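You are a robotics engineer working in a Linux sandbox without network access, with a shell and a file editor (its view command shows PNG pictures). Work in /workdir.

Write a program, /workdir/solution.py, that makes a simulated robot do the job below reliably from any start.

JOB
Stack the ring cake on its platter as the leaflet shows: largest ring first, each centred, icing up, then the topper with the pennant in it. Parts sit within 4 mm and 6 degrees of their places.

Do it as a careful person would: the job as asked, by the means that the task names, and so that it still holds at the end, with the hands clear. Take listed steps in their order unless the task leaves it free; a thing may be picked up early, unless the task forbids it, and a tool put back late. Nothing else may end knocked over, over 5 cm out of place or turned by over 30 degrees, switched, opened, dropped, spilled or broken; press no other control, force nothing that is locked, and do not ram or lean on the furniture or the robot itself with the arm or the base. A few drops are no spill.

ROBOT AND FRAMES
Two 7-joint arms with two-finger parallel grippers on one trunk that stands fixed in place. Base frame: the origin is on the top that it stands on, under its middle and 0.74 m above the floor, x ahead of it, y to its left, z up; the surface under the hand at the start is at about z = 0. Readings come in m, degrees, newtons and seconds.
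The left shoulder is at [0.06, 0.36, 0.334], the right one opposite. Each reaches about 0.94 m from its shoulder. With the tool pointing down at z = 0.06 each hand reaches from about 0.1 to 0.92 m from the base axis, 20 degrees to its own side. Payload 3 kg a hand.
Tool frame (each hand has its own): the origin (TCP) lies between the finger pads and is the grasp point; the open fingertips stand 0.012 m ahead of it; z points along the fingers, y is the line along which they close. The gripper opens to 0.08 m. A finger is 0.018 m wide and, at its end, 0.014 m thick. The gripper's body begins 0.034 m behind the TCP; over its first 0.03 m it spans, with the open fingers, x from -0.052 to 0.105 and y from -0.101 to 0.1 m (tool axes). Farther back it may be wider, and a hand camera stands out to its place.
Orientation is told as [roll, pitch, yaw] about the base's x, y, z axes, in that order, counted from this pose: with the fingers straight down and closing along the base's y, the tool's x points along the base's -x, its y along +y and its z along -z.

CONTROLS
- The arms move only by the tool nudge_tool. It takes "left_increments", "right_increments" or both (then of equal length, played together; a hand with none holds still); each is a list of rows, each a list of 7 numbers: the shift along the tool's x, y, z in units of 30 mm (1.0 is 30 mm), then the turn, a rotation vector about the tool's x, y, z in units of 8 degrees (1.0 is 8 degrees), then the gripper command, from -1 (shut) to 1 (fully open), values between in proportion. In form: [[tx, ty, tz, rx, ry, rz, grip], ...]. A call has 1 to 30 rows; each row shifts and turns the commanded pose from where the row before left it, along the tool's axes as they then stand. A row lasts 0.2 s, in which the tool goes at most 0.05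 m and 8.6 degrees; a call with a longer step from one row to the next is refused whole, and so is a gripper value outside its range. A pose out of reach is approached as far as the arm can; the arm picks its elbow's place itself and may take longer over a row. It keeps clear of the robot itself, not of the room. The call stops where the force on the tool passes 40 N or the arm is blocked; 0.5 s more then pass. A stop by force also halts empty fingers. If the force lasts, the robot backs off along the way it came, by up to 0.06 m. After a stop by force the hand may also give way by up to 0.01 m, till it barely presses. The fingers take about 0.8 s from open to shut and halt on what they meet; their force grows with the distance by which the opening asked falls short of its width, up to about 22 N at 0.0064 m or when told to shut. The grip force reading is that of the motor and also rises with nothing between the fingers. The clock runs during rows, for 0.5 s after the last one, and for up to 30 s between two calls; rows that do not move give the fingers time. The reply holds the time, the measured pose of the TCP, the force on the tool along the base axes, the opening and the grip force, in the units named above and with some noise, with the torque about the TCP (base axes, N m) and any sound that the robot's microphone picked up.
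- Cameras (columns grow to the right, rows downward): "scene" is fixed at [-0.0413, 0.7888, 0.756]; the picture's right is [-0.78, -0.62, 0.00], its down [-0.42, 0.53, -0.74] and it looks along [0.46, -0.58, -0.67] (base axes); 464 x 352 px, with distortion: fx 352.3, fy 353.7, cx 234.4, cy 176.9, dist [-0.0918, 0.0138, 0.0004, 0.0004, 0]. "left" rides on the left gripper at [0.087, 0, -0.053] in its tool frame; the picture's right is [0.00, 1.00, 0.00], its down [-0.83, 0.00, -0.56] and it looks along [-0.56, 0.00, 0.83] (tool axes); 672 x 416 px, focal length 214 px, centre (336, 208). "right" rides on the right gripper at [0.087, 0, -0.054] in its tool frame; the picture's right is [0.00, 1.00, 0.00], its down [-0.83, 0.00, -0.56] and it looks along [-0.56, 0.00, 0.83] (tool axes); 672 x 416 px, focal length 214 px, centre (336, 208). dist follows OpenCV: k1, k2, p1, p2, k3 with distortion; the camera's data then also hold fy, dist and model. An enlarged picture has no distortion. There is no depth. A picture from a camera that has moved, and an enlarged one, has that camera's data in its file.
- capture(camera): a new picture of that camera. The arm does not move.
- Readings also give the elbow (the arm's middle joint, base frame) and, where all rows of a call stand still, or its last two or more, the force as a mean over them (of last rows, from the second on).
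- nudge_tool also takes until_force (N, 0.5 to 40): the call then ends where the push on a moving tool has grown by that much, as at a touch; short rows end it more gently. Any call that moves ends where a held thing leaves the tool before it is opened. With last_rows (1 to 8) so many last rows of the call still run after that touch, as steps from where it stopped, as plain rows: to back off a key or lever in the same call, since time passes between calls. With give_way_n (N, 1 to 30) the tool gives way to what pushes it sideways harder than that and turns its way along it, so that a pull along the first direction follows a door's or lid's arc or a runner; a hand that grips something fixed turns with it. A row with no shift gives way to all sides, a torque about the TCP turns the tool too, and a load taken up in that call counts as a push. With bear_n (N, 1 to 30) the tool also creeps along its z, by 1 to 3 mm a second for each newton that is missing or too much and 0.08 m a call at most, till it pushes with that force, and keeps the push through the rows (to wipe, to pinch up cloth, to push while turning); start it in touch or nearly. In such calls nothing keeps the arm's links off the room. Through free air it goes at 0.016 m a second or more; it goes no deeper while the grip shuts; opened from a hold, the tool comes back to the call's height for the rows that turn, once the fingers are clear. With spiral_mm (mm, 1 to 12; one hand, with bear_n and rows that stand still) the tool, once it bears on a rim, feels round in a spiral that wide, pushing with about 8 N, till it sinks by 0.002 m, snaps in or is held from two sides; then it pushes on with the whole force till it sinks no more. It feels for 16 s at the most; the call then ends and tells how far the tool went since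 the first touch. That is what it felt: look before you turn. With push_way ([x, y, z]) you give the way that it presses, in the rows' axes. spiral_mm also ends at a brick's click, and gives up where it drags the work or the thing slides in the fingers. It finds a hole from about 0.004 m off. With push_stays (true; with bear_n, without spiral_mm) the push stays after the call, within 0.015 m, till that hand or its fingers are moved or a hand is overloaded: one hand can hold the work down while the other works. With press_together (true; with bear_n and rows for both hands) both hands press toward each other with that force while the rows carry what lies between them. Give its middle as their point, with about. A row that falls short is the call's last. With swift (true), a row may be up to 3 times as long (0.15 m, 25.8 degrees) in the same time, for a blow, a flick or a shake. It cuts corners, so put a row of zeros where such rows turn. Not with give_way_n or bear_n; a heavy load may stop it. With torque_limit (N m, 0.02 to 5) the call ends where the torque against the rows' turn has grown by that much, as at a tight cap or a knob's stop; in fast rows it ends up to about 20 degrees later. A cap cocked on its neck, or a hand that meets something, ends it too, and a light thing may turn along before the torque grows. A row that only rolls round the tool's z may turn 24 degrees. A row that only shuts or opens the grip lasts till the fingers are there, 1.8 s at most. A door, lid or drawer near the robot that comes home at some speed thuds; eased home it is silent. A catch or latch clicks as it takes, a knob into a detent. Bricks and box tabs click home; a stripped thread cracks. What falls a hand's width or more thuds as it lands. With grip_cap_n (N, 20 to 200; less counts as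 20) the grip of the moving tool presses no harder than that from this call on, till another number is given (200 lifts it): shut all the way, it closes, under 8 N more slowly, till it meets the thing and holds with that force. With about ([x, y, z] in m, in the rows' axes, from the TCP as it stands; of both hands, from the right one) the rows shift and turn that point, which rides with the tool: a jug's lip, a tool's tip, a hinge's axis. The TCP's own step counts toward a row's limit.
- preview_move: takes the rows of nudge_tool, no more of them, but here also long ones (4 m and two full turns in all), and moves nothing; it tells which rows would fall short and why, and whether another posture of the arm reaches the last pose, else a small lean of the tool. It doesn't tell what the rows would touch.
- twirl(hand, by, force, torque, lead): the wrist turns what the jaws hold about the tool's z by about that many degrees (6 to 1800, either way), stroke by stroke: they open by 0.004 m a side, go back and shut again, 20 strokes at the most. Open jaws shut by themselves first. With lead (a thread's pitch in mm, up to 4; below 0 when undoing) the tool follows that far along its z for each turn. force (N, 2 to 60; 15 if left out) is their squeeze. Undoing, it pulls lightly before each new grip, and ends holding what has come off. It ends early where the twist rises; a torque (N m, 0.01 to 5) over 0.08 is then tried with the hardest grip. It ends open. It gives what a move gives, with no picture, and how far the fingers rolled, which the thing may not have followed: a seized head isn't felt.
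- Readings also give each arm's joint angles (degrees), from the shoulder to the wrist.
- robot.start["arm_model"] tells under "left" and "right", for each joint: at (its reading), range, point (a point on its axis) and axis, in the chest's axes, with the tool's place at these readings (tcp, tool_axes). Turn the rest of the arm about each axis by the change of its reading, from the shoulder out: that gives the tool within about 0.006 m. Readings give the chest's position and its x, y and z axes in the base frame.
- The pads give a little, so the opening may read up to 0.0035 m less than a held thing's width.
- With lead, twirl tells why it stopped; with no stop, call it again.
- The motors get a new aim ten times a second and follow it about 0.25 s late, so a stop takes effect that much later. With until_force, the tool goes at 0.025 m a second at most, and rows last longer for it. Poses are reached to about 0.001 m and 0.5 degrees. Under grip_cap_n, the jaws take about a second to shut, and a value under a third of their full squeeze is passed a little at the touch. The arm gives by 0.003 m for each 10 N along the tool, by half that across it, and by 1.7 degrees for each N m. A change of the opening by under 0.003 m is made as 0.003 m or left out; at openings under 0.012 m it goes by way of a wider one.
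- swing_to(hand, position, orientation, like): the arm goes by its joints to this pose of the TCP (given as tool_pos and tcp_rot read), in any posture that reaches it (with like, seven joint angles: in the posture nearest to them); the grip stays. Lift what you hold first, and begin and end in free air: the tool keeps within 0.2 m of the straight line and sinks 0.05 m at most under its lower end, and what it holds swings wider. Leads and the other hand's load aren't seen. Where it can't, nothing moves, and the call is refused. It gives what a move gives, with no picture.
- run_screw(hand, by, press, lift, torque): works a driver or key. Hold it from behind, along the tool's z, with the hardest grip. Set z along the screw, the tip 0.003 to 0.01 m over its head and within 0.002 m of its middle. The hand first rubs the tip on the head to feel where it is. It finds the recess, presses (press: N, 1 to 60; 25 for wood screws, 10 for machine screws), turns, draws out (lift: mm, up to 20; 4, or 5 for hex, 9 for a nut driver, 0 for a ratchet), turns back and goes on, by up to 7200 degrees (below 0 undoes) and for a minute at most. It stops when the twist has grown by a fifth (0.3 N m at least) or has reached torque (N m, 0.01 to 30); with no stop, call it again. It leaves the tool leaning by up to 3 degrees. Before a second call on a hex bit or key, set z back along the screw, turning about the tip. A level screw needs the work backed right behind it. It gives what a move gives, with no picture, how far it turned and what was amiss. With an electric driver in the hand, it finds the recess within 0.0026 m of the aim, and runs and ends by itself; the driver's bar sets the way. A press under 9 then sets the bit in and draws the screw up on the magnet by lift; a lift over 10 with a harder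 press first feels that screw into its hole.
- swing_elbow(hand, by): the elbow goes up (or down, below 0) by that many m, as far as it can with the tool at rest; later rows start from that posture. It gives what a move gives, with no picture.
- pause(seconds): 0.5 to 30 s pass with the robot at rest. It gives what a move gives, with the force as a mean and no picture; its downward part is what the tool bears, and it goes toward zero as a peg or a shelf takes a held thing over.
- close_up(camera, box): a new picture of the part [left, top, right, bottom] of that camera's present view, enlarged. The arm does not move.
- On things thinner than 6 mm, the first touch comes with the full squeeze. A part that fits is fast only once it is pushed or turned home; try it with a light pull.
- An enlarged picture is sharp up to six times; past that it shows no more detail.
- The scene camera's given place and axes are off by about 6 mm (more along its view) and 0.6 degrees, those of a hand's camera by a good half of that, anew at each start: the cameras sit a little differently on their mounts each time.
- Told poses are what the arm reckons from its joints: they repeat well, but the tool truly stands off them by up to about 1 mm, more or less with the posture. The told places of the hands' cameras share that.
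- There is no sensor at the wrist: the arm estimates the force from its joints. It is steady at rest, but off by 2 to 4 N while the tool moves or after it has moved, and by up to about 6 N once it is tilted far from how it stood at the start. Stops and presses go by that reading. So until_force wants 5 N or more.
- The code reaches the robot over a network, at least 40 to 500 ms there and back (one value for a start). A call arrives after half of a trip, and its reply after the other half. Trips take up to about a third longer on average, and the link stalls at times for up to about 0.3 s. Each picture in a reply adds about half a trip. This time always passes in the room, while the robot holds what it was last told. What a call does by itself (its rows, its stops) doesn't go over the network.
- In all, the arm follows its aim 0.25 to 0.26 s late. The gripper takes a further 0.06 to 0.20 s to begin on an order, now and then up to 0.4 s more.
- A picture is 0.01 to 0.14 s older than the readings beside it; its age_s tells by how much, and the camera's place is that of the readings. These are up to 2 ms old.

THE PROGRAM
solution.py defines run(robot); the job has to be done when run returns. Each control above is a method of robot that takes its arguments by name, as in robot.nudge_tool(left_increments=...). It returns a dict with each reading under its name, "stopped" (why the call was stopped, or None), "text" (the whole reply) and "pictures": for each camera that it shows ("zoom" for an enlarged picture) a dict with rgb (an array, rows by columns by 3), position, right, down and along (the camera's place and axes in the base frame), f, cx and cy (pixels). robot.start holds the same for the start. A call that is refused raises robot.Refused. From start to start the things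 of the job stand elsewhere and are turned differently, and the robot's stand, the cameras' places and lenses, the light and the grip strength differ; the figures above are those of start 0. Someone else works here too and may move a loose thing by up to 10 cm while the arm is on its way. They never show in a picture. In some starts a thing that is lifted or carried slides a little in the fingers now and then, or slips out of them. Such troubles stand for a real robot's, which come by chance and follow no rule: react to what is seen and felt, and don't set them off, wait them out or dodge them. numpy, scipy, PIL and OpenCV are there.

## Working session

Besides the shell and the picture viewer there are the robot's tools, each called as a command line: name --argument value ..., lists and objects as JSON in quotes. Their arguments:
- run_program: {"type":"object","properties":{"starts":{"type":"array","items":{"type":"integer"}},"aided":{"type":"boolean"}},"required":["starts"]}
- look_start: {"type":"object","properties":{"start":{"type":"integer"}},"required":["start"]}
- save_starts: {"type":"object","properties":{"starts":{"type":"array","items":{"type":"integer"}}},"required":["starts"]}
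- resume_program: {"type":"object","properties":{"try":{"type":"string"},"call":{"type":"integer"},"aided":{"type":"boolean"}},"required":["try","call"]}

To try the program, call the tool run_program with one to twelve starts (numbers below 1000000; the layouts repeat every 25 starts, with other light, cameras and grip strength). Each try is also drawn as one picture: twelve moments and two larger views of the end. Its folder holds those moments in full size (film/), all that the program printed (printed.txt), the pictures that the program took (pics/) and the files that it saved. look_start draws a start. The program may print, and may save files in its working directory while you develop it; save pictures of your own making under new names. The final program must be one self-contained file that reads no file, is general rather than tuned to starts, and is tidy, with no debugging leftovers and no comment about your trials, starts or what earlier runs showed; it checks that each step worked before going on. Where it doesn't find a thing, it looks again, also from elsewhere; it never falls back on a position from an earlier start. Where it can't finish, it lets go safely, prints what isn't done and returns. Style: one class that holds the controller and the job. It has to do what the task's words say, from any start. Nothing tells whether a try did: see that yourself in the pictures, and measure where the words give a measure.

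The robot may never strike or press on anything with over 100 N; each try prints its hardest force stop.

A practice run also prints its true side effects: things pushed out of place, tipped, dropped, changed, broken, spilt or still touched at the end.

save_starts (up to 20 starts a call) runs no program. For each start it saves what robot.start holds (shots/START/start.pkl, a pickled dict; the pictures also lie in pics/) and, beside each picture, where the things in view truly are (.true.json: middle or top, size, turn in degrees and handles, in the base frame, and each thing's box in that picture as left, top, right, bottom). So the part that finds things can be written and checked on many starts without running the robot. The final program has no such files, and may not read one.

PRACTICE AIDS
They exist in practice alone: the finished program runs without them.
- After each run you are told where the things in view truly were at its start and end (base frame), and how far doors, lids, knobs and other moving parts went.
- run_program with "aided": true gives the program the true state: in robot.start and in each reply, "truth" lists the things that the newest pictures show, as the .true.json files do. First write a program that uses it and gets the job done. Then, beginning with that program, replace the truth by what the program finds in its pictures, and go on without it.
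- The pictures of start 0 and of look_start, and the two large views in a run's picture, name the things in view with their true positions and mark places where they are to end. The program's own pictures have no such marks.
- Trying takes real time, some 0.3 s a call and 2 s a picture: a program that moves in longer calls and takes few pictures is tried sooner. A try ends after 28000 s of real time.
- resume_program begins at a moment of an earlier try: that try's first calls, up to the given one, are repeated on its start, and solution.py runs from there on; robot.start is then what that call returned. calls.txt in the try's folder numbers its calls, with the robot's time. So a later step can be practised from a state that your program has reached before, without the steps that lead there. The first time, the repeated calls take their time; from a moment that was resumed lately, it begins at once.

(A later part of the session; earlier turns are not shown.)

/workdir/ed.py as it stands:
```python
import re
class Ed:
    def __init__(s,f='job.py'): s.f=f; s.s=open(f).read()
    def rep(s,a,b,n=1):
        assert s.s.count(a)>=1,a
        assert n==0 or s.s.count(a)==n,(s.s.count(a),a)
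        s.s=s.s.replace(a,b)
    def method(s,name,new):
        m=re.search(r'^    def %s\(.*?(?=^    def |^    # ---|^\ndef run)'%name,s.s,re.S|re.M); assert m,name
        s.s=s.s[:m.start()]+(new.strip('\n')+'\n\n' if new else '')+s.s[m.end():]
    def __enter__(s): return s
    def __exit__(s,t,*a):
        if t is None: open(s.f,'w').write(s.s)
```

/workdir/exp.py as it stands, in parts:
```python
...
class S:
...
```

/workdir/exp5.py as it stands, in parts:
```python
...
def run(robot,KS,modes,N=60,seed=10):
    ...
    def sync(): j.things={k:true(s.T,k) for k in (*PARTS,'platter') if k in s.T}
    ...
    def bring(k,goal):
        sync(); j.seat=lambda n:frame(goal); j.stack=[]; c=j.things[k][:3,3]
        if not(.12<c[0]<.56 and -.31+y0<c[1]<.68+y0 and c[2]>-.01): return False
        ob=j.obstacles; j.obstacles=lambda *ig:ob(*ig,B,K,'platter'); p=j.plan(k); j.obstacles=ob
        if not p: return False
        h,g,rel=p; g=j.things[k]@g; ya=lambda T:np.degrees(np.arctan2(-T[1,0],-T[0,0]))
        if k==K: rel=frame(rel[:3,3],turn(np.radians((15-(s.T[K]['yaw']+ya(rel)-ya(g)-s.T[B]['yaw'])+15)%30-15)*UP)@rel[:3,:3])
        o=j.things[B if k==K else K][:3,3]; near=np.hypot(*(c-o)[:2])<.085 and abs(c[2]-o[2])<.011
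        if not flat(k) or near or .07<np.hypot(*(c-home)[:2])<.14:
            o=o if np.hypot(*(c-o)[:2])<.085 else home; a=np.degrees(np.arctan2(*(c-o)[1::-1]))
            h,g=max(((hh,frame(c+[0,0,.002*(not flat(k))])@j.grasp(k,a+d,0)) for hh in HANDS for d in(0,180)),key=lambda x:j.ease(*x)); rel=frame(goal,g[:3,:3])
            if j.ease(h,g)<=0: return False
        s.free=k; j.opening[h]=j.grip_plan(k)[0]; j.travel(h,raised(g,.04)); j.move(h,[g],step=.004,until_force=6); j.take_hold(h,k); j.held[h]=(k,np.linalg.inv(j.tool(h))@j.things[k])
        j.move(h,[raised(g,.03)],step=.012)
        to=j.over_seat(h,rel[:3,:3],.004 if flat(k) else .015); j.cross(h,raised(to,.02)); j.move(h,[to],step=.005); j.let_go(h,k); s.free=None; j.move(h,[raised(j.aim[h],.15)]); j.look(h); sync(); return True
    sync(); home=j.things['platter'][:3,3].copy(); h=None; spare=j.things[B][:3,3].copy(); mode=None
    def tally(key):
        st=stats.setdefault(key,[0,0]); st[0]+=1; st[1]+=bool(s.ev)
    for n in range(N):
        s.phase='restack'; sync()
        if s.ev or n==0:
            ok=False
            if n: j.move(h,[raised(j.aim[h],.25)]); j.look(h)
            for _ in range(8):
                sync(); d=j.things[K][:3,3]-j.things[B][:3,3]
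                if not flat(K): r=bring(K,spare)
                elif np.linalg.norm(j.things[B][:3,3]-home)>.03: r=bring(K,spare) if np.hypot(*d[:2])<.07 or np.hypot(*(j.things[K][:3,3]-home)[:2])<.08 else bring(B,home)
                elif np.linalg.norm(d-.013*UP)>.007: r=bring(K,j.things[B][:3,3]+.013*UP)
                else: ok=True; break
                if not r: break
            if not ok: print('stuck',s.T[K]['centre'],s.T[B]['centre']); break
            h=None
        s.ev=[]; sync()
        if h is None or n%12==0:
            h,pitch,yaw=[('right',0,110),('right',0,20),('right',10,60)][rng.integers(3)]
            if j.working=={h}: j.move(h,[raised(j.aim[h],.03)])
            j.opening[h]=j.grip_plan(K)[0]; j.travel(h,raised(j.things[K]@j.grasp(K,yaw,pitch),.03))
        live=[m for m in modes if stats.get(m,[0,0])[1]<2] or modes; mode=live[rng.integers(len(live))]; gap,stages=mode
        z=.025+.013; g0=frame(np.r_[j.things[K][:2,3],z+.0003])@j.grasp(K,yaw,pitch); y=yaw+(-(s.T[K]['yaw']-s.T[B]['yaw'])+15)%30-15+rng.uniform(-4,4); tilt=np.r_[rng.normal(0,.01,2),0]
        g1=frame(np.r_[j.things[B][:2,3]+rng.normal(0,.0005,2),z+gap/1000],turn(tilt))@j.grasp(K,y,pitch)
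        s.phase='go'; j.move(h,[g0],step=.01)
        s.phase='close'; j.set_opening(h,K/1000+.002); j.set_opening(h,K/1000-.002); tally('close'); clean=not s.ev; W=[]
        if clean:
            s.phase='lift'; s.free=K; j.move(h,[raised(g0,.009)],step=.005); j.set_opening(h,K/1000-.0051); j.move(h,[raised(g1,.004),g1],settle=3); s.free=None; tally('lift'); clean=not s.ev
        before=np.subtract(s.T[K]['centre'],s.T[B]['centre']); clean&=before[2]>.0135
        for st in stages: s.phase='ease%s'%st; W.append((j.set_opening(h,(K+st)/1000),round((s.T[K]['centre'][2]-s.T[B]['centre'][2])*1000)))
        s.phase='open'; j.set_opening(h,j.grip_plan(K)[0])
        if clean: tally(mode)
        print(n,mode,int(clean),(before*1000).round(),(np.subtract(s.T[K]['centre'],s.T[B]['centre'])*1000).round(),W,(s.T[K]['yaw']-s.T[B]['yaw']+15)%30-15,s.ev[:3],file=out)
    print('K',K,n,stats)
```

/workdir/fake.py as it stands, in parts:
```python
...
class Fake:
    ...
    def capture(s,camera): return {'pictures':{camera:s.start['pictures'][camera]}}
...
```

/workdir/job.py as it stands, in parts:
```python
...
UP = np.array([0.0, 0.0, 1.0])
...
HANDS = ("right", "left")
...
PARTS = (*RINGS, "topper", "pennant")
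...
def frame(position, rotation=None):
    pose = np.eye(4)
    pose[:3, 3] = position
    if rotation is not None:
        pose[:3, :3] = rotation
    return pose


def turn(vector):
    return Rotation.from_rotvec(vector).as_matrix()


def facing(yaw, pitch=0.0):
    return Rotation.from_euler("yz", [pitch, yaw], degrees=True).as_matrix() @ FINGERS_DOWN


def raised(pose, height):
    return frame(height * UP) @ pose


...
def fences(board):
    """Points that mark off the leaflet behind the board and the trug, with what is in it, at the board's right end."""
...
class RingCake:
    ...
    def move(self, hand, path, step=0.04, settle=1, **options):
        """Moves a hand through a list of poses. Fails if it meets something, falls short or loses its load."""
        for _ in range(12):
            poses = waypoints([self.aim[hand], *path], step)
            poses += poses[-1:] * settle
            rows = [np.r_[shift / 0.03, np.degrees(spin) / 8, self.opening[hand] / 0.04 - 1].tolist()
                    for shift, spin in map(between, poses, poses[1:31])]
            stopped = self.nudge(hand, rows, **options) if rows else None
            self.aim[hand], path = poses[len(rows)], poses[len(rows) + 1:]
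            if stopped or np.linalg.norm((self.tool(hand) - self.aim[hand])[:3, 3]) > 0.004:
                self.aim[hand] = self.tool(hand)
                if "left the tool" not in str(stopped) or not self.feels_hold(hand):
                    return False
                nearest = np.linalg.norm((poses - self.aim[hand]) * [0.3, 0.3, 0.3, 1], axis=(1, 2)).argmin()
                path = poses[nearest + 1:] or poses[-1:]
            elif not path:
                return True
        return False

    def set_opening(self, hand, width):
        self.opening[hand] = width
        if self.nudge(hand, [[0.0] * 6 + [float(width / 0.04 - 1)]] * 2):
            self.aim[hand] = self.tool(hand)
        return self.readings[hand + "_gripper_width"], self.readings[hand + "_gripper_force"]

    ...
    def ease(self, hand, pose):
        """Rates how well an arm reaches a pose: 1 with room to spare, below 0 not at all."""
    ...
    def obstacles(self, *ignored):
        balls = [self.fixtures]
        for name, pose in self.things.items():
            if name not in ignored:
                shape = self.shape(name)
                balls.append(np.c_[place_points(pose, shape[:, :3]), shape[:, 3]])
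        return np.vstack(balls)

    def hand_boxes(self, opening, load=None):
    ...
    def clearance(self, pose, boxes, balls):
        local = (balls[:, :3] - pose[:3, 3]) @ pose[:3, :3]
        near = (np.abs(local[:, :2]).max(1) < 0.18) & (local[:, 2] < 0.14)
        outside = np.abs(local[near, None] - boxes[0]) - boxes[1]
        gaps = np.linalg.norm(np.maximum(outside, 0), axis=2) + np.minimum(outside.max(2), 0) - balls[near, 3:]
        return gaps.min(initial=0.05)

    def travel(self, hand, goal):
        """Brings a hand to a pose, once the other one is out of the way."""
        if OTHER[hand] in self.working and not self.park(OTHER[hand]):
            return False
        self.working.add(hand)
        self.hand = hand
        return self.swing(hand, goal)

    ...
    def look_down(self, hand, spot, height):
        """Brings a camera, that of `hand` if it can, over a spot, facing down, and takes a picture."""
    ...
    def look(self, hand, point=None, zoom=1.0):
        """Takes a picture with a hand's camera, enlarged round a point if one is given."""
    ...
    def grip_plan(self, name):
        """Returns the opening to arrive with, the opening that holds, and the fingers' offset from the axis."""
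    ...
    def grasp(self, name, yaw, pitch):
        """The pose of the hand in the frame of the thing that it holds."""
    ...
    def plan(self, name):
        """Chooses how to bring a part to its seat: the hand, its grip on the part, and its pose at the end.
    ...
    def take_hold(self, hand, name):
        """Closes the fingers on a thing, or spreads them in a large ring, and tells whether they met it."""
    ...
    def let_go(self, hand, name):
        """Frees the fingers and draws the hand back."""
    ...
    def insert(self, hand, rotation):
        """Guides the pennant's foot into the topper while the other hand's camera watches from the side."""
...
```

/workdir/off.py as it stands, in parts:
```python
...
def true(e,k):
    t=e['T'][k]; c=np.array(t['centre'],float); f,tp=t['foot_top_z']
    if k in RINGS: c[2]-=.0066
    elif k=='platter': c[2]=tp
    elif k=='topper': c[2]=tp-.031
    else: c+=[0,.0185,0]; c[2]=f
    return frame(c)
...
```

run_program --starts '[31,44,35,28]' --aided true

```text
start 31: the program ran to its end; ended at 652 s after 417 calls; force stops 2, the hardest at 54 N; side effects: none; picture: runs/044_start31/film.png
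truly, at the start (base frame, m): almond cake ring middle [0.44, -0.205, 0.012], turned -90.0 degrees; almond cake ring middle [0.445, -0.025, 0.012], turned -90.0 degrees; almond cake ring middle [0.45, 0.495, 0.012], turned -90.0 degrees; almond cake ring middle [0.285, 0.055, 0.012], turned -90.0 degrees; almond cake ring middle [0.31, 0.435, 0.012], turned -90.0 degrees; almond cake ring middle [0.295, -0.09, 0.012], turned -90.0 degrees; almond cake ring middle [0.29, -0.225, 0.012], turned -90.0 degrees; almond cake ring middle [0.47, 0.12, 0.012], turned -90.0 degrees; almond cake ring middle [0.465, 0.36, 0.012], turned -90.0 degrees; almond cake ring middle [0.33, 0.548, 0.012], turned -90.0 degrees; almond cake ring middle [0.44, -0.205, 0.012], turned -90.0 degrees; striped cake topper middle [0.485, 0.275, 0.029], turned -90.0 degrees; cake pennant middle [0.485, 0.19, 0.046], turned -90.0 degrees; ring cake leaflet middle [0.635, 0.153, 0.133], turned -90.0 degrees; cake platter middle [0.3, 0.25, 0.015], turned -90.0 degrees; pastry board middle [0.36, 0.145, 0.013], turned -90.0 degrees
truly, at the end (base frame, m): almond cake ring middle [0.44, -0.205, 0.012], turned -90.0 degrees; almond cake ring middle [0.445, -0.025, 0.012], turned -90.0 degrees; almond cake ring middle [0.45, 0.495, 0.012], turned -90.0 degrees; almond cake ring middle [0.285, 0.055, 0.012], turned -90.0 degrees; almond cake ring middle [0.31, 0.435, 0.012], turned -90.0 degrees; almond cake ring middle [0.295, -0.09, 0.012], turned -90.0 degrees; almond cake ring middle [0.29, -0.225, 0.012], turned -90.0 degrees; almond cake ring middle [0.47, 0.12, 0.012], turned -90.0 degrees; almond cake ring middle [0.342, 0.222, 0.032], turned -163.0 degrees; almond cake ring middle [0.265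, 0.266, 0.055], turned 127.0 degrees; almond cake ring middle [0.44, -0.205, 0.012], turned -90.0 degrees; striped cake topper middle [0.485, 0.275, 0.029], turned -90.0 degrees; cake pennant middle [0.485, 0.189, 0.046], turned -90.0 degrees; cake platter middle [0.3, 0.25, 0.015], turned -90.0 degrees; pastry board middle [0.36, 0.145, 0.013], turned -90.0 degrees; ring cake leaflet middle [0.635, 0.153, 0.133], turned -90.0 degrees
stuck [0.265, 0.266, 0.055] [0.342, 0.222, 0.032]
K 60 26 {'close': [26, 0], 'lift': [26, 0], (8, ()): [7, 1], (3, (-1.5,)): [2, 2], (3, (-2, 1.1)): [9, 1]}

start 44: the program ran to its end; ended at 1055 s after 611 calls; force stops 2, the hardest at 44 N; side effects: none; picture: runs/044_start44/film.png
truly, at the start (base frame, m): almond cake ring middle [0.44, -0.205, 0.012], turned -90.0 degrees; almond cake ring middle [0.445, -0.025, 0.012], turned -90.0 degrees; almond cake ring middle [0.45, 0.495, 0.012], turned -90.0 degrees; almond cake ring middle [0.285, 0.055, 0.012], turned -90.0 degrees; almond cake ring middle [0.31, 0.435, 0.012], turned -90.0 degrees; almond cake ring middle [0.295, -0.09, 0.012], turned -90.0 degrees; almond cake ring middle [0.29, -0.225, 0.012], turned -90.0 degrees; almond cake ring middle [0.47, 0.12, 0.012], turned -90.0 degrees; almond cake ring middle [0.465, 0.36, 0.012], turned -90.0 degrees; almond cake ring middle [0.33, 0.548, 0.012], turned -90.0 degrees; almond cake ring middle [0.44, -0.205, 0.012], turned -90.0 degrees; striped cake topper middle [0.485, 0.275, 0.029], turned -90.0 degrees; cake pennant middle [0.485, 0.19, 0.046], turned -90.0 degrees; ring cake leaflet middle [0.63, 0.145, 0.133], turned -90.0 degrees; cake platter middle [0.3, 0.25, 0.015], turned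 -90.0 degrees; yellow t-shirt middle [0.356, -0.375, 0.045], its own corners (two of the hem, then the upper outer ends) [[0.354, -0.438, 0.007], [0.351, -0.386, 0.006], [0.452, -0.319, 0.006], [0.273, -0.424, 0.006]], the middle of its top edge [0.38, -0.322, 0.021], 16% lying open
truly, at the end (base frame, m): almond cake ring middle [0.44, -0.205, 0.012], turned -90.0 degrees; almond cake ring middle [0.445, -0.025, 0.012], turned -90.0 degrees; almond cake ring middle [0.45, 0.495, 0.012], turned -90.0 degrees; almond cake ring middle [0.285, 0.055, 0.012], turned -90.0 degrees; almond cake ring middle [0.31, 0.435, 0.012], turned -90.0 degrees; almond cake ring middle [0.295, -0.09, 0.012], turned -90.0 degrees; almond cake ring middle [0.29, -0.225, 0.012], turned -90.0 degrees; almond cake ring middle [0.47, 0.12, 0.012], turned -90.0 degrees; almond cake ring middle [0.299, 0.248, 0.032], turned -118.0 degrees; almond cake ring middle [0.177, 0.171, 0.01], turned 172.0 degrees; almond cake ring middle [0.44, -0.205, 0.012], turned -90.0 degrees; striped cake topper middle [0.485, 0.275, 0.029], turned -90.0 degrees; cake pennant middle [0.485, 0.19, 0.046], turned -90.0 degrees; cake platter middle [0.3, 0.25, 0.015], turned -90.0 degrees; pastry board middle [0.36, 0.145, 0.013], turned -90.0 degrees; ring cake leaflet middle [0.63, 0.145, 0.133], turned -90.0 degrees
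K 60 59 {'close': [60, 0], 'lift': [60, 0], (3, (-2, 1.1)): [1, 0]}

start 35: the program ran to its end; ended at 302 s after 168 calls; force stops 1, the hardest at 40 N; side effects: none; picture: runs/044_start35/film.png
truly, at the start (base frame, m): almond cake ring middle [0.44, -0.205, 0.012], turned -90.0 degrees; almond cake ring middle [0.445, -0.025, 0.012], turned -90.0 degrees; almond cake ring middle [0.45, 0.495, 0.012], turned -90.0 degrees; almond cake ring middle [0.285, 0.055, 0.012], turned -90.0 degrees; almond cake ring middle [0.31, 0.435, 0.012], turned -90.0 degrees; almond cake ring middle [0.295, -0.09, 0.012], turned -90.0 degrees; almond cake ring middle [0.281, -0.207, 0.012], turned -75.0 degrees; almond cake ring middle [0.47, 0.12, 0.012], turned -90.0 degrees; almond cake ring middle [0.465, 0.36, 0.012], turned -90.0 degrees; almond cake ring middle [0.33, 0.548, 0.012], turned -90.0 degrees; almond cake ring middle [0.44, -0.205, 0.012], turned -90.0 degrees; striped cake topper middle [0.485, 0.275, 0.029], turned -90.0 degrees; cake pennant middle [0.485, 0.19, 0.046], turned -90.0 degrees; cake platter middle [0.3, 0.25, 0.015], turned -90.0 degrees; ring cake leaflet middle [0.63, 0.145, 0.133], turned -90.0 degrees; pastry board middle [0.36, 0.145, 0.013], turned -90.0 degrees
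truly, at the end (base frame, m): almond cake ring middle [0.44, -0.205, 0.012], turned -90.0 degrees; almond cake ring middle [0.445, -0.025, 0.012], turned -90.0 degrees; almond cake ring middle [0.45, 0.495, 0.012], turned -90.0 degrees; almond cake ring middle [0.285, 0.055, 0.012], turned -90.0 degrees; almond cake ring middle [0.31, 0.435, 0.012], turned -90.0 degrees; almond cake ring middle [0.295, -0.09, 0.012], turned -90.0 degrees; almond cake ring middle [0.281, -0.207, 0.012], turned -75.0 degrees; almond cake ring middle [0.298, 0.251, 0.032], turned -25.0 degrees; almond cake ring middle [0.244, 0.224, 0.039], turned 1.0 degrees; almond cake ring middle [0.33, 0.548, 0.012], turned -90.0 degrees; almond cake ring middle [0.44, -0.205, 0.012], turned -90.0 degrees; striped cake topper middle [0.485, 0.275, 0.029], turned -90.0 degrees; cake pennant middle [0.485, 0.19, 0.046], turned -90.0 degrees; cake platter middle [0.3, 0.25, 0.015], turned -90.0 degrees; pastry board middle [0.36, 0.145, 0.013], turned -90.0 degrees; ring cake leaflet middle [0.63, 0.145, 0.133], turned -90.0 degrees
stuck [0.244, 0.224, 0.039] [0.298, 0.251, 0.032]
K 70 4 {'close': [4, 1], 'lift': [3, 0], (3, (-1.5,)): [2, 1], (3, (-2, 1.1)): [1, 1]}

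start 28: the program ran to its end; ended at 192 s after 135 calls; force stops 0; side effects: none; picture: runs/044_start28/film.png
truly, at the start (base frame, m): almond cake ring middle [0.44, -0.255, 0.012], turned -90.0 degrees; almond cake ring middle [0.445, -0.075, 0.012], turned -90.0 degrees; almond cake ring middle [0.45, 0.445, 0.012], turned -90.0 degrees; almond cake ring middle [0.285, 0.005, 0.012], turned -90.0 degrees; almond cake ring middle [0.31, 0.385, 0.012], turned -90.0 degrees; almond cake ring middle [0.295, -0.14, 0.012], turned -90.0 degrees; almond cake ring middle [0.273, -0.269, 0.012], turned -35.0 degrees; almond cake ring middle [0.47, 0.07, 0.012], turned -90.0 degrees; almond cake ring middle [0.465, 0.31, 0.012], turned -90.0 degrees; almond cake ring middle [0.33, 0.498, 0.012], turned -90.0 degrees; almond cake ring middle [0.44, -0.255, 0.012], turned -90.0 degrees; striped cake topper middle [0.485, 0.225, 0.029], turned -90.0 degrees; cake pennant middle [0.485, 0.14, 0.046], turned -90.0 degrees; ring cake leaflet middle [0.63, 0.095, 0.133], turned -90.0 degrees; cake platter middle [0.3, 0.2, 0.015], turned -90.0 degrees; pastry board middle [0.36, 0.095, 0.013], turned -90.0 degrees
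truly, at the end (base frame, m): almond cake ring middle [0.44, -0.255, 0.012], turned -90.0 degrees; almond cake ring middle [0.445, -0.075, 0.012], turned -90.0 degrees; almond cake ring middle [0.45, 0.445, 0.012], turned -90.0 degrees; almond cake ring middle [0.285, 0.005, 0.012], turned -90.0 degrees; almond cake ring middle [0.31, 0.385, 0.012], turned -90.0 degrees; almond cake ring middle [0.295, -0.14, 0.012], turned -90.0 degrees; almond cake ring middle [0.273, -0.269, 0.012], turned -35.0 degrees; almond cake ring middle [0.47, 0.07, 0.012], turned -90.0 degrees; almond cake ring middle [0.465, 0.31, 0.012], turned -90.0 degrees; almond cake ring middle [0.303, 0.197, 0.032], turned -180.0 degrees; almond cake ring middle [0.315, 0.398, 0.012], turned -77.0 degrees; striped cake topper middle [0.485, 0.225, 0.029], turned -90.0 degrees; cake pennant middle [0.485, 0.14, 0.046], turned -90.0 degrees; cake platter middle [0.3, 0.2, 0.015], turned -90.0 degrees; pastry board middle [0.36, 0.095, 0.013], turned -90.0 degrees; ring cake leaflet middle [0.63, 0.095, 0.133], turned -90.0 degrees
stuck [0.315, 0.398, 0.012] [0.303, 0.197, 0.032]
K 50 6 {'close': [6, 1], 'lift': [5, 0], (3, (-2, 1.1)): [2, 1], (3, (-1.5,)): [1, 0], (8, ()): [1, 0]}
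```

```bash
cd /workdir; for k in 31 35 28; do echo == $k; cut -c1-210 runs/044_start$k/exp.txt | tr -s ' ' ; done; echo; head -4 runs/044_start44/exp.txt | cut -c1-200
```

```text
== 31
0 (3, (-1.5,)) 0 [ 0. 1. 13.] [ 0. 1. 13.] [((0.0585, 0.7), 13)] -1.0 []
1 (8, ()) 1 [ 1. -2. 18.] [ 1. -1. 13.] [] -2.0 []
2 (3, (-1.5,)) 1 [ 0. 1. 14.] [-32. 6. 15.] [((0.0586, 0.1), 17)] -11.0 [('ease-1.5', 70, [37, 12, 0]), ('ease-1.5', 60, [2, 16, 3])]
3 (8, ()) 1 [-2. 0. 19.] [-1. 0. 13.] [] 3.0 []
4 (3, (-2, 1.1)) 0 [-1. -1. 13.] [-8. 2. 13.] [((0.0578, 0.1), 51), ((0.0611, 0.2), 23)] 11.0 [('ease-2', 60, [-7, 3, 38]), ('open', 60, [-1, 4, -10])]
5 (3, (-2, 1.1)) 1 [ 0. 0. 14.] [ 0. 0. 13.] [((0.0583, 1.9), 13), ((0.0611, 0.1), 13)] 0.0 []
6 (3, (-1.5,)) 0 [ 1. 0. 13.] [ 1. 0. 13.] [((0.0585, 0.0), 13)] -3.0 []
7 (8, ()) 1 [ 0. 0. 20.] [ 0. 0. 13.] [] -1.0 []
8 (3, (-1.5,)) 1 [-1. 1. 14.] [ -9. -11. 13.] [((0.0588, 0.0), 24)] -6.0 [('ease-1.5', 60, [-10, -8, 10]), ('open', 60, [1, -4, -11])]
9 (3, (-2, 1.1)) 0 [-1. 0. 13.] [-1. 0. 13.] [((0.058, 0.1), 13), ((0.0611, 0.0), 13)] -8.0 []
10 (3, (-2, 1.1)) 1 [ 0. -1. 14.] [ 0. -1. 13.] [((0.0586, 1.5), 13), ((0.0613, 0.0), 13)] -3.0 []
11 (8, ()) 1 [ 0. 1. 17.] [ 0. -1. 13.] [] 2.0 []
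12 (8, ()) 1 [ 2. -2. 21.] [ 2. -1. 13.] [] 0.0 []
13 (3, (-2, 1.1)) 1 [ 0. 0. 14.] [ 0. 0. 13.] [((0.0586, 1.9), 13), ((0.0613, 0.1), 13)] 0.0 []
14 (3, (-2, 1.1)) 0 [-3. -4. 13.] [-2. -4. 13.] [((0.0581, 0.1), 13), ((0.0611, 0.1), 13)] 12.0 []
15 (3, (-2, 1.1)) 1 [ 1. 1. 14.] [ 1. 1. 13.] [((0.0583, 0.4), 13), ((0.0615, 0.1), 13)] -5.0 []
16 (3, (-2, 1.1)) 1 [ 1. 1. 14.] [ 1. 1. 13.] [((0.0582, 0.9), 13), ((0.0611, 0.0), 13)] 2.0 []
17 (3, (-2, 1.1)) 1 [-1. 1. 14.] [-1. 1. 13.] [((0.0584, 0.3), 13), ((0.0613, 0.1), 13)] -2.0 []
18 (3, (-2, 1.1)) 0 [-2. -3. 12.] [-2. -3. 13.] [((0.0578, 0.2), 13), ((0.0608, 0.1), 13)] 12.0 []
19 (3, (-2, 1.1)) 1 [ 1. 1. 14.] [ 1. 1. 13.] [((0.0582, 0.4), 13), ((0.0617, 0.0), 13)] -4.0 []
20 (3, (-2, 1.1)) 1 [ 1. 1. 14.] [ 1. 1. 13.] [((0.0582, 0.8), 13), ((0.0611, 0.0), 13)] 2.0 []
21 (8, ()) 1 [ 0. 0. 18.] [ 1. -5. 13.] [] -15.0 [('open', 70, [10, 6, 0]), ('open', 60, [11, 1, -5])]
22 (8, ()) 1 [ 0. 0. 19.] [ 0. 0. 13.] [] -1.0 []
23 (3, (-2, 1.1)) 0 [ 1. 1. 13.] [ 7. 41. 9.] [((0.0581, 0.0), 10), ((0.0611, 0.1), 9)] -5.0 [('ease-2', 60, [5, 41, -4])]
24 (3, (-2, 1.1)) 0 [-1. -1. 13.] [-1. -2. 13.] [((0.0582, 1.7), 13), ((0.0611, 0.0), 13)] -4.0 []
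25 (3, (-2, 1.1)) 1 [ 0. 1. 14.] [-77. 44. 23.] [((0.0583, 0.4), 13), ((0.0611, 0.1), 23)] -10.0 [('ease1.1', 70, [36, -31, 0]), ('ease1.1', 60, [-41, 12, 10])]
== 35
0 (3, (-1.5,)) 1 [ 1. -1. 14.] [ 47. -31. 8.] [((0.069, 0.7), 13)] 14.0 [('open', 80, [-9, 53, 0]), ('open', 70, [37, 23, -5])]
1 (3, (-2, 1.1)) 1 [ 0. 0. 15.] [-24. 52. 8.] [((0.0697, 6.2), 29), ((0.0707, 0.1), 8)] 6.0 [('ease-2', 80, [11, -14, 5]), ('ease-2', 70, [2, 4, 19]), ('ease1.1', 80, [16, -34, -5])]
2 (3, (-1.5,)) 1 [ 1. 0. 14.] [ 1. 0. 13.] [((0.0683, 0.3), 13)] -1.0 []
3 (3, (-1.5,)) 0 [-54. -27. 8.] [-54. -27. 7.] [((0.0677, 0.0), 7)] -4.0 [('close', 70, [-56, -27, -6])]
== 28
0 (3, (-2, 1.1)) 0 [ 0. 0. 12.] [ 0. 0. 13.] [((0.0478, 0.0), 13), ((0.051, 0.1), 13)] 4.0 []
1 (8, ()) 0 [ 8. -6. 15.] [ 8. -6. 13.] [] -13.0 [('close', 60, [-7, 7, 0])]
2 (3, (-2, 1.1)) 1 [ 0. -1. 14.] [ 0. -1. 13.] [((0.048, 0.2), 13), ((0.051, 0.0), 13)] 0.0 []
3 (3, (-1.5,)) 1 [ 0. 1. 14.] [ 0. 1. 13.] [((0.0489, 0.5), 13)] -3.0 []
4 (8, ()) 1 [ 1. -1. 20.] [ 1. -1. 13.] [] -4.0 []
5 (3, (-2, 1.1)) 1 [-1. 0. 14.] [ 17. -43. 7.] [((0.0482, 0.8), 13), ((0.0512, 0.1), 23)] -11.0 [('ease1.1', 60, [-11, 38, 0]), ('ease1.1', 50, [5, -1, 10]), ('open', 50, [2, -4, -16])]

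0 (3, (-2, 1.1)) 0 [ 0. -1. 12.] [-111. -114.  -22.] [((0.0573, 0.0), -22), ((0.0614, 0.1), -22)] -3.0 [('ease-2', 60, [-112, -114, -34])]
1 (3, (-2, 1.1)) 1 [ 0. -3. 15.] [ 0. -1. 12.] [((0.0581, 1.2), 12), ((0.0611, 0.1), 12)] 2.0 []
2 (3, (-2, 1.1)) 0 [-122.  -77.  -22.] [-122.  -77.  -22.] [((0.0573, 0.1), -22), ((0.0614, 0.0), -22)] -10.0 []
3 (8, ()) 0 [-122.  -77.  -22.] [-122.  -77.  -22.] [] -10.0 []
```

```bash
cd /workdir; rm -rf slots/*; cat > e1.py <<'E'
from ed import Ed
with Ed('exp5.py') as e:
    a=e.s.index('        ob=j.obstacles;'); b=e.s.index('        s.free=k;')
    e.s=e.s[:a]+'''        o=j.things[B if k==K else K][:3,3]; o=o if np.hypot(*(c-o)[:2])<.085 else home; a=np.degrees(np.arctan2(*(c-o)[1::-1])); boxes=j.hand_boxes(j.grip_plan(k)[0]); balls=j.obstacles(k,*(['platter'] if np.hypot(*(c-home)[:2])<.09 else []))
        cand=[(hh,frame(c+[0,0,.002*(not flat(k))])@j.grasp(k,a+d,0),a+d) for hh in HANDS for d in (range(0,360,15) if flat(k) else (0,180))]
        h,g,yw=max(cand,key=lambda x:min(j.ease(*x[:2]),j.ease(x[0],frame(goal,x[1][:3,:3])),.5)+min(j.clearance(x[1],boxes,balls),.004)*100)
        if j.ease(h,g)<=-.3: return False
        rel=frame(goal,turn(np.radians(((15-(s.T[K]['yaw']-s.T[B]['yaw'])+15)%30-15)*(k==K))*UP)@g[:3,:3])
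'''+e.s[b:]
    e.rep("j.move(h,[raised(j.aim[h],.15)]); j.look(h); sync()","j.move(h,[raised(j.aim[h],.15)]); j.look(h); s.capture(camera='scene'); sync()")
    e.rep("j.move(h,[raised(j.aim[h],.25)]); j.look(h)","j.move(h,[raised(j.aim[h],.25)]); j.look(h); s.capture(camera='scene')")
    e.rep("range(8):\n                sync()","range(12):\n                sync()")
    e.rep("j.set_opening(h,K/1000+.002); j.set_opening(h,K/1000-.002); tally","j.set_opening(h,K/1000+.001); j.set_opening(h,K/1000-.0025); tally")
    e.rep("s.phase='lift'; s.free=K; j.move(h,[raised(g0,.009)],step=.005); j.set_opening(h,K/1000-.0051); j.move(h,[raised(g1,.004),g1],settle=3);","s.phase='lift'; s.free=K; j.move(h,[raised(g0,.012)],step=.005); j.set_opening(h,K/1000-.0056); j.move(h,[raised(g1,.004)],settle=2); j.move(h,[raised(g1,.004+.013+gap/1000-(s.T[K]['centre'][2]-s.T[B]['centre'][2]))],settle=3);")
    e.rep("clean&=before[2]>.0135","clean&=before[2]>.011+gap/1000")
    e.rep("stats.get(m,[0,0])[1]<2]","stats.get(m,[0,0])[1]<3]")
E
python e1.py; cat > solution.py <<'E'
import sys; sys.path.insert(0,"/workdir")
import exp5
def run(robot): exp5.run(robot,[60,60,70,50,60],[(6,()),(11,()),(11,(-2,))],N=55,seed=20)
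E
```

```text
(no output)
```

run_program --starts '[31,44,35,28,56]' --aided true

```text
start 31: the program ran to its end; ended at 18 s after 12 calls; force stops 0; side effects: none; picture: runs/045_start31/film.png
truly, at the start (base frame, m): almond cake ring middle [0.44, -0.205, 0.012], turned -90.0 degrees; almond cake ring middle [0.445, -0.025, 0.012], turned -90.0 degrees; almond cake ring middle [0.45, 0.495, 0.012], turned -90.0 degrees; almond cake ring middle [0.285, 0.055, 0.012], turned -90.0 degrees; almond cake ring middle [0.31, 0.435, 0.012], turned -90.0 degrees; almond cake ring middle [0.295, -0.09, 0.012], turned -90.0 degrees; almond cake ring middle [0.29, -0.225, 0.012], turned -90.0 degrees; almond cake ring middle [0.47, 0.12, 0.012], turned -90.0 degrees; almond cake ring middle [0.465, 0.36, 0.012], turned -90.0 degrees; almond cake ring middle [0.33, 0.548, 0.012], turned -90.0 degrees; almond cake ring middle [0.44, -0.205, 0.012], turned -90.0 degrees; striped cake topper middle [0.485, 0.275, 0.029], turned -90.0 degrees; cake pennant middle [0.485, 0.19, 0.046], turned -90.0 degrees; ring cake leaflet middle [0.635, 0.153, 0.133], turned -90.0 degrees; cake platter middle [0.3, 0.25, 0.015], turned -90.0 degrees; pastry board middle [0.36, 0.145, 0.013], turned -90.0 degrees
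truly, at the end (base frame, m): almond cake ring middle [0.44, -0.205, 0.012], turned -90.0 degrees; almond cake ring middle [0.445, -0.025, 0.012], turned -90.0 degrees; almond cake ring middle [0.45, 0.495, 0.012], turned -90.0 degrees; almond cake ring middle [0.285, 0.055, 0.012], turned -90.0 degrees; almond cake ring middle [0.31, 0.435, 0.012], turned -90.0 degrees; almond cake ring middle [0.295, -0.09, 0.012], turned -90.0 degrees; almond cake ring middle [0.29, -0.225, 0.012], turned -90.0 degrees; almond cake ring middle [0.47, 0.12, 0.012], turned -90.0 degrees; almond cake ring middle [0.465, 0.36, 0.012], turned -90.0 degrees; almond cake ring middle [0.33, 0.548, 0.012], turned -90.0 degrees; almond cake ring middle [0.44, -0.205, 0.012], turned -90.0 degrees; striped cake topper middle [0.485, 0.275, 0.029], turned -90.0 degrees; cake pennant middle [0.485, 0.19, 0.046], turned -90.0 degrees; cake platter middle [0.3, 0.25, 0.015], turned -90.0 degrees; ring cake leaflet middle [0.635, 0.153, 0.133], turned -90.0 degrees; pastry board middle [0.36, 0.145, 0.013], turned -90.0 degrees
stuck [0.33, 0.548, 0.012] [0.465, 0.36, 0.012]
K 60 0 {}

start 44: the program ran to its end; ended at 22 s after 13 calls; force stops 0; side effects: none; picture: runs/045_start44/film.png
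truly, at the start (base frame, m): almond cake ring middle [0.44, -0.205, 0.012], turned -90.0 degrees; almond cake ring middle [0.445, -0.025, 0.012], turned -90.0 degrees; almond cake ring middle [0.45, 0.495, 0.012], turned -90.0 degrees; almond cake ring middle [0.285, 0.055, 0.012], turned -90.0 degrees; almond cake ring middle [0.31, 0.435, 0.012], turned -90.0 degrees; almond cake ring middle [0.295, -0.09, 0.012], turned -90.0 degrees; almond cake ring middle [0.29, -0.225, 0.012], turned -90.0 degrees; almond cake ring middle [0.47, 0.12, 0.012], turned -90.0 degrees; almond cake ring middle [0.465, 0.36, 0.012], turned -90.0 degrees; almond cake ring middle [0.33, 0.548, 0.012], turned -90.0 degrees; almond cake ring middle [0.44, -0.205, 0.012], turned -90.0 degrees; striped cake topper middle [0.485, 0.275, 0.029], turned -90.0 degrees; cake pennant middle [0.485, 0.19, 0.046], turned -90.0 degrees; ring cake leaflet middle [0.63, 0.145, 0.133], turned -90.0 degrees; cake platter middle [0.3, 0.25, 0.015], turned -90.0 degrees; yellow t-shirt middle [0.356, -0.375, 0.045], its own corners (two of the hem, then the upper outer ends) [[0.354, -0.438, 0.007], [0.351, -0.386, 0.006], [0.452, -0.319, 0.006], [0.273, -0.424, 0.006]], the middle of its top edge [0.38, -0.322, 0.021], 16% lying open
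truly, at the end (base frame, m): almond cake ring middle [0.44, -0.205, 0.012], turned -90.0 degrees; almond cake ring middle [0.445, -0.025, 0.012], turned -90.0 degrees; almond cake ring middle [0.45, 0.495, 0.012], turned -90.0 degrees; almond cake ring middle [0.285, 0.055, 0.012], turned -90.0 degrees; almond cake ring middle [0.31, 0.435, 0.012], turned -90.0 degrees; almond cake ring middle [0.295, -0.09, 0.012], turned -90.0 degrees; almond cake ring middle [0.29, -0.225, 0.012], turned -90.0 degrees; almond cake ring middle [0.47, 0.12, 0.012], turned -90.0 degrees; almond cake ring middle [0.465, 0.36, 0.012], turned -90.0 degrees; almond cake ring middle [0.33, 0.548, 0.012], turned -90.0 degrees; almond cake ring middle [0.44, -0.205, 0.012], turned -90.0 degrees; striped cake topper middle [0.485, 0.275, 0.029], turned -90.0 degrees; cake pennant middle [0.485, 0.19, 0.046], turned -90.0 degrees; cake platter middle [0.3, 0.25, 0.015], turned -90.0 degrees; pastry board middle [0.36, 0.145, 0.013], turned -90.0 degrees; ring cake leaflet middle [0.63, 0.145, 0.133], turned -90.0 degrees
stuck [0.33, 0.548, 0.012] [0.465, 0.36, 0.012]
K 60 0 {}

start 35: the program ran to its end; ended at 48 s after 27 calls; force stops 0; side effects: none; picture: runs/045_start35/film.png
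truly, at the start (base frame, m): almond cake ring middle [0.44, -0.205, 0.012], turned -90.0 degrees; almond cake ring middle [0.445, -0.025, 0.012], turned -90.0 degrees; almond cake ring middle [0.45, 0.495, 0.012], turned -90.0 degrees; almond cake ring middle [0.285, 0.055, 0.012], turned -90.0 degrees; almond cake ring middle [0.31, 0.435, 0.012], turned -90.0 degrees; almond cake ring middle [0.295, -0.09, 0.012], turned -90.0 degrees; almond cake ring middle [0.281, -0.207, 0.012], turned -75.0 degrees; almond cake ring middle [0.47, 0.12, 0.012], turned -90.0 degrees; almond cake ring middle [0.465, 0.36, 0.012], turned -90.0 degrees; almond cake ring middle [0.33, 0.548, 0.012], turned -90.0 degrees; almond cake ring middle [0.44, -0.205, 0.012], turned -90.0 degrees; striped cake topper middle [0.485, 0.275, 0.029], turned -90.0 degrees; cake pennant middle [0.485, 0.19, 0.046], turned -90.0 degrees; cake platter middle [0.3, 0.25, 0.015], turned -90.0 degrees; ring cake leaflet middle [0.63, 0.145, 0.133], turned -90.0 degrees; pastry board middle [0.36, 0.145, 0.013], turned -90.0 degrees
truly, at the end (base frame, m): almond cake ring middle [0.44, -0.205, 0.012], turned -90.0 degrees; almond cake ring middle [0.445, -0.025, 0.012], turned -90.0 degrees; almond cake ring middle [0.45, 0.495, 0.012], turned -90.0 degrees; almond cake ring middle [0.285, 0.055, 0.012], turned -90.0 degrees; almond cake ring middle [0.31, 0.435, 0.012], turned -90.0 degrees; almond cake ring middle [0.295, -0.09, 0.012], turned -90.0 degrees; almond cake ring middle [0.281, -0.207, 0.012], turned -75.0 degrees; almond cake ring middle [0.3, 0.25, 0.032], turned -89.0 degrees; almond cake ring middle [0.465, 0.36, 0.012], turned -90.0 degrees; almond cake ring middle [0.33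, 0.548, 0.012], turned -90.0 degrees; almond cake ring middle [0.44, -0.205, 0.012], turned -90.0 degrees; striped cake topper middle [0.485, 0.275, 0.029], turned -90.0 degrees; cake pennant middle [0.485, 0.19, 0.046], turned -90.0 degrees; cake platter middle [0.3, 0.25, 0.015], turned -90.0 degrees; pastry board middle [0.36, 0.145, 0.013], turned -90.0 degrees; ring cake leaflet middle [0.63, 0.145, 0.133], turned -90.0 degrees
stuck [0.465, 0.36, 0.012] [0.3, 0.25, 0.032]
K 70 0 {}

start 28: the program ran to its end; ended at 1384 s after 997 calls; force stops 1, the hardest at 40 N; side effects: none; picture: runs/045_start28/film.png
truly, at the start (base frame, m): almond cake ring middle [0.44, -0.255, 0.012], turned -90.0 degrees; almond cake ring middle [0.445, -0.075, 0.012], turned -90.0 degrees; almond cake ring middle [0.45, 0.445, 0.012], turned -90.0 degrees; almond cake ring middle [0.285, 0.005, 0.012], turned -90.0 degrees; almond cake ring middle [0.31, 0.385, 0.012], turned -90.0 degrees; almond cake ring middle [0.295, -0.14, 0.012], turned -90.0 degrees; almond cake ring middle [0.273, -0.269, 0.012], turned -35.0 degrees; almond cake ring middle [0.47, 0.07, 0.012], turned -90.0 degrees; almond cake ring middle [0.465, 0.31, 0.012], turned -90.0 degrees; almond cake ring middle [0.33, 0.498, 0.012], turned -90.0 degrees; almond cake ring middle [0.44, -0.255, 0.012], turned -90.0 degrees; striped cake topper middle [0.485, 0.225, 0.029], turned -90.0 degrees; cake pennant middle [0.485, 0.14, 0.046], turned -90.0 degrees; ring cake leaflet middle [0.63, 0.095, 0.133], turned -90.0 degrees; cake platter middle [0.3, 0.2, 0.015], turned -90.0 degrees; pastry board middle [0.36, 0.095, 0.013], turned -90.0 degrees
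truly, at the end (base frame, m): almond cake ring middle [0.44, -0.255, 0.012], turned -90.0 degrees; almond cake ring middle [0.445, -0.075, 0.012], turned -90.0 degrees; almond cake ring middle [0.45, 0.445, 0.012], turned -90.0 degrees; almond cake ring middle [0.285, 0.012, 0.012], turned -88.0 degrees; almond cake ring middle [0.31, 0.385, 0.012], turned -90.0 degrees; almond cake ring middle [0.295, -0.14, 0.012], turned -90.0 degrees; almond cake ring middle [0.273, -0.269, 0.012], turned -35.0 degrees; almond cake ring middle [0.47, 0.07, 0.012], turned -90.0 degrees; almond cake ring middle [0.301, 0.201, 0.032], turned -60.0 degrees; almond cake ring middle [0.302, 0.201, 0.045], turned 27.0 degrees; almond cake ring middle [0.44, -0.255, 0.012], turned -90.0 degrees; striped cake topper middle [0.485, 0.225, 0.029], turned -90.0 degrees; cake pennant middle [0.485, 0.139, 0.046], turned -90.0 degrees; cake platter middle [0.3, 0.2, 0.015], turned -90.0 degrees; pastry board middle [0.36, 0.095, 0.013], turned -90.0 degrees; ring cake leaflet middle [0.63, 0.095, 0.133], turned -90.0 degrees
K 60 54 {'close': [55, 5], 'lift': [50, 0], (6, ()): [10, 2], (11, (-2,)): [7, 3], (11, ()): [19, 2]}

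start 56: the program ran to its end; ended at 428 s after 274 calls; force stops 0; side effects: none; picture: runs/045_start56/film.png
truly, at the start (base frame, m): almond cake ring middle [0.44, -0.205, 0.012], turned -90.0 degrees; almond cake ring middle [0.445, -0.025, 0.012], turned -90.0 degrees; almond cake ring middle [0.45, 0.495, 0.012], turned -90.0 degrees; almond cake ring middle [0.285, 0.055, 0.012], turned -90.0 degrees; almond cake ring middle [0.31, 0.435, 0.012], turned -90.0 degrees; almond cake ring middle [0.295, -0.09, 0.012], turned -90.0 degrees; almond cake ring middle [0.29, -0.225, 0.012], turned -90.0 degrees; almond cake ring middle [0.47, 0.12, 0.012], turned -90.0 degrees; almond cake ring middle [0.465, 0.36, 0.012], turned -90.0 degrees; almond cake ring middle [0.33, 0.548, 0.012], turned -90.0 degrees; almond cake ring middle [0.44, -0.205, 0.012], turned -90.0 degrees; striped cake topper middle [0.485, 0.275, 0.029], turned -90.0 degrees; cake pennant middle [0.485, 0.19, 0.046], turned -90.0 degrees; ring cake leaflet middle [0.635, 0.153, 0.133], turned -90.0 degrees; pastry board middle [0.36, 0.145, 0.013], turned -90.0 degrees; cake platter middle [0.3, 0.25, 0.015], turned -90.0 degrees
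truly, at the end (base frame, m): almond cake ring middle [0.44, -0.205, 0.012], turned -90.0 degrees; almond cake ring middle [0.445, -0.025, 0.012], turned -90.0 degrees; almond cake ring middle [0.45, 0.495, 0.012], turned -90.0 degrees; almond cake ring middle [0.285, 0.054, 0.012], turned -90.0 degrees; almond cake ring middle [0.31, 0.435, 0.012], turned -90.0 degrees; almond cake ring middle [0.47, 0.12, 0.012], turned -90.0 degrees; almond cake ring middle [0.465, 0.36, 0.012], turned -90.0 degrees; almond cake ring middle [0.266, 0.354, 0.023], turned -80.0 degrees; almond cake ring middle [0.274, 0.038, 0.012], turned -67.0 degrees; striped cake topper middle [0.485, 0.275, 0.029], turned -90.0 degrees; cake pennant middle [0.485, 0.189, 0.046], turned -90.0 degrees; cake platter middle [0.3, 0.25, 0.015], turned -90.0 degrees; pastry board middle [0.36, 0.145, 0.013], turned -90.0 degrees; ring cake leaflet middle [0.635, 0.153, 0.133], turned -90.0 degrees
stuck [0.274, 0.038, 0.012] [0.266, 0.354, 0.023]
K 50 25 {'close': [25, 0], 'lift': [25, 1], (11, (-2,)): [2, 1], (6, ()): [1, 0]}
```

```bash
cd /workdir; for k in 28 56; do echo == $k; grep -v '\[\]$' runs/045_start$k/exp.txt | cut -c1-170 | tr -s ' ' ; done; grep '\[\]$' runs/045_start28/exp.txt | awk '{printf "%s ",$(NF-1)}'
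```

```text
== 28
1 (11, ()) 0 [ 0. 22. 22.] [ 0. 25. 13.] [] -12.0 [('close', 70, [4, -19, 0]), ('close', 60, [4, 3, 9])]
6 (11, (-2,)) 0 [-9. 8. 13.] [-9. 8. 13.] [((0.0575, 0.5), 13)] 4.0 [('go', 70, [12, -8, 0]), ('go', 60, [7, -4, 0]), ('close', 60, [-5, 3, 0])]
8 (6, ()) 0 [-8. -4. 13.] [-8. -4. 13.] [] -15.0 [('close', 70, [11, -1, 0]), ('close', 60, [3, -6, 0])]
9 (11, (-2,)) 1 [-1. 0. 24.] [-144. -88. -21.] [((0.0581, 0.1), -21)] -5.0 [('ease-2', 70, [39, 2, 0]), ('ease-2', 60, [-104, -86, -45])]
12 (11, (-2,)) 1 [ 1. -1. 24.] [-57. -27. 0.] [((0.0578, 0.0), 13)] 1.0 [('open', 70, [49, 22, 0]), ('open', 60, [-9, -4, -13])]
14 (6, ()) 0 [58. 69. 15.] [65. 69. 0.] [] 5.0 [('go', 70, [4, -5, -2]), ('go', 60, [7, 7, -3]), ('close', 70, [-64, -41, 1])]
21 (11, (-2,)) 1 [ 1. -1. 28.] [ 6. -4. 21.] [((0.0584, 0.1), 28)] -2.0 [('open', 60, [4, -3, -7])]
22 (6, ()) 1 [-1. 0. 19.] [-65. 19. 0.] [] 8.0 [('open', 70, [34, -10, 0]), ('open', 60, [-30, 9, -19])]
29 (6, ()) 1 [ 0. -1. 19.] [-120. 27. 0.] [] 0.0 [('open', 70, [79, -23, 0]), ('open', 60, [-41, 5, -19])]
30 (11, ()) 1 [ 1. 1. 24.] [-39. -20. 9.] [] -8.0 [('open', 70, [20, -3, 0]), ('open', 60, [-20, -24, -15])]
38 (11, ()) 0 [ -67. -194. -11.] [ -67. -194. -11.] [] 5.0 [('close', 70, [-15, 50, 0]), ('close', 60, [-82, -144, -24])]
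40 (11, ()) 1 [ 0. 0. 25.] [-36. 88. 0.] [] -9.0 [('open', 70, [20, -48, 0]), ('open', 60, [-16, 40, -25])]
== 56
22 (11, ()) 0 [ 1. 1. 13.] [ 1. 1. 13.] [] -8.0 [('lift', 60, [-1, 4, 0])]
24 (11, (-2,)) 1 [ 1. 0. 24.] [ 8. -316. -11.] [((0.0479, 0.0), 13)] 13.0 [('open', 60, [-30, 99, -9]), ('open', 50, [-23, -217, -33])]
-1.0 -4.0 0.0 -4.0 1.0 2.0 -4.0 4.0 -1.0 -9.0 -1.0 2.0 2.0 -1.0 3.0 -13.0 -3.0 -4.0 -1.0 3.0 2.0 4.0 -14.0 -13.0 -12.0 -9.0 -1.0 5.0 -15.0 -3.0 -2.0 -2.0 4.0 5.0 5.0 5.0 6.0 1.0 -2.0 -3.0 -3.0 -3.0 -3.0 
```

```bash
cd /workdir; cat > solution.py <<'E'
import sys; sys.path.insert(0,"/workdir")
from exp import *
def run(robot):
    j=RingCake(robot); j.robot=s=S(robot); out=[]
    j.travel('right',frame([.42,-.1,.28],facing(0,22))); j.look('right'); j.travel('left',frame([.42,.34,.28],facing(0,22))); j.look('left')
    j.things={k:true(s.T,k) for k in (*PARTS,'platter')}; y0=s.T['platter']['centre'][1]-.25; j.board=np.array([[.195,-.295+y0],[.525,.585+y0]]); j.fixtures=fences(j.board)
    for k in (50,80,60,70):
        c=j.things[k][:3,3]; v=j.look_down('left' if c[1]>0 else 'right',c,.2); h=v.hand; out.append((k,'rest',j.look(h,c+.01*UP,.185*416/214/(k/1000+.015)),dict(s.T[k])))
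    for k in (70,60):
        h,g,rel=j.plan(k); g=j.things[k]@g; j.opening[h]=.08; j.travel(h,raised(g,.04)); j.move(h,[g],step=.005); j.take_hold(h,k); j.move(h,[raised(g,.02)],step=.01)
        out.append((k,'held',j.look(h,j.things[k][:3,3]+.03*UP,2.2),dict(s.T[k]))); j.move(h,[g],step=.005); j.let_go(h,k)
    pickle.dump(out,open('zoom.pkl','wb'))
E
```

```text
(no output)
```

run_program --starts '[32]' --aided true

```text
start 32: the program ran to its end; ended at 84 s after 58 calls; force stops 0; side effects: none; picture: runs/046_start32/film.png
truly, at the start (base frame, m): almond cake ring middle [0.44, -0.205, 0.012], turned -90.0 degrees; almond cake ring middle [0.445, -0.025, 0.012], turned -90.0 degrees; almond cake ring middle [0.511, 0.494, 0.012], turned -79.0 degrees; almond cake ring middle [0.285, 0.055, 0.012], turned -90.0 degrees; almond cake ring middle [0.31, 0.435, 0.012], turned -90.0 degrees; almond cake ring middle [0.295, -0.09, 0.012], turned -90.0 degrees; almond cake ring middle [0.271, -0.213, 0.012], turned -117.0 degrees; almond cake ring middle [0.47, 0.12, 0.012], turned -90.0 degrees; almond cake ring middle [0.46, 0.348, 0.012], turned -172.0 degrees; almond cake ring middle [0.338, 0.576, 0.012], turned -93.0 degrees; almond cake ring middle [0.44, -0.205, 0.012], turned -90.0 degrees; striped cake topper middle [0.485, 0.275, 0.029], turned -90.0 degrees; cake pennant middle [0.485, 0.19, 0.046], turned -90.0 degrees; ring cake leaflet middle [0.63, 0.145, 0.133], turned -90.0 degrees; cake platter middle [0.3, 0.25, 0.015], turned -90.0 degrees; pastry board middle [0.36, 0.145, 0.013], turned -90.0 degrees
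truly, at the end (base frame, m): almond cake ring middle [0.44, -0.205, 0.012], turned -90.0 degrees; almond cake ring middle [0.445, -0.025, 0.012], turned -90.0 degrees; almond cake ring middle [0.511, 0.494, 0.012], turned -79.0 degrees; almond cake ring middle [0.285, 0.055, 0.012], turned -90.0 degrees; almond cake ring middle [0.31, 0.435, 0.012], turned -90.0 degrees; almond cake ring middle [0.271, -0.213, 0.012], turned -117.0 degrees; almond cake ring middle [0.47, 0.12, 0.012], turned -90.0 degrees; almond cake ring middle [0.459, 0.348, 0.012], turned -171.0 degrees; almond cake ring middle [0.338, 0.576, 0.012], turned -94.0 degrees; almond cake ring middle [0.44, -0.205, 0.012], turned -90.0 degrees; striped cake topper middle [0.485, 0.275, 0.029], turned -90.0 degrees; cake pennant middle [0.485, 0.19, 0.046], turned -90.0 degrees; cake platter middle [0.3, 0.25, 0.015], turned -90.0 degrees; pastry board middle [0.36, 0.145, 0.013], turned -90.0 degrees
```

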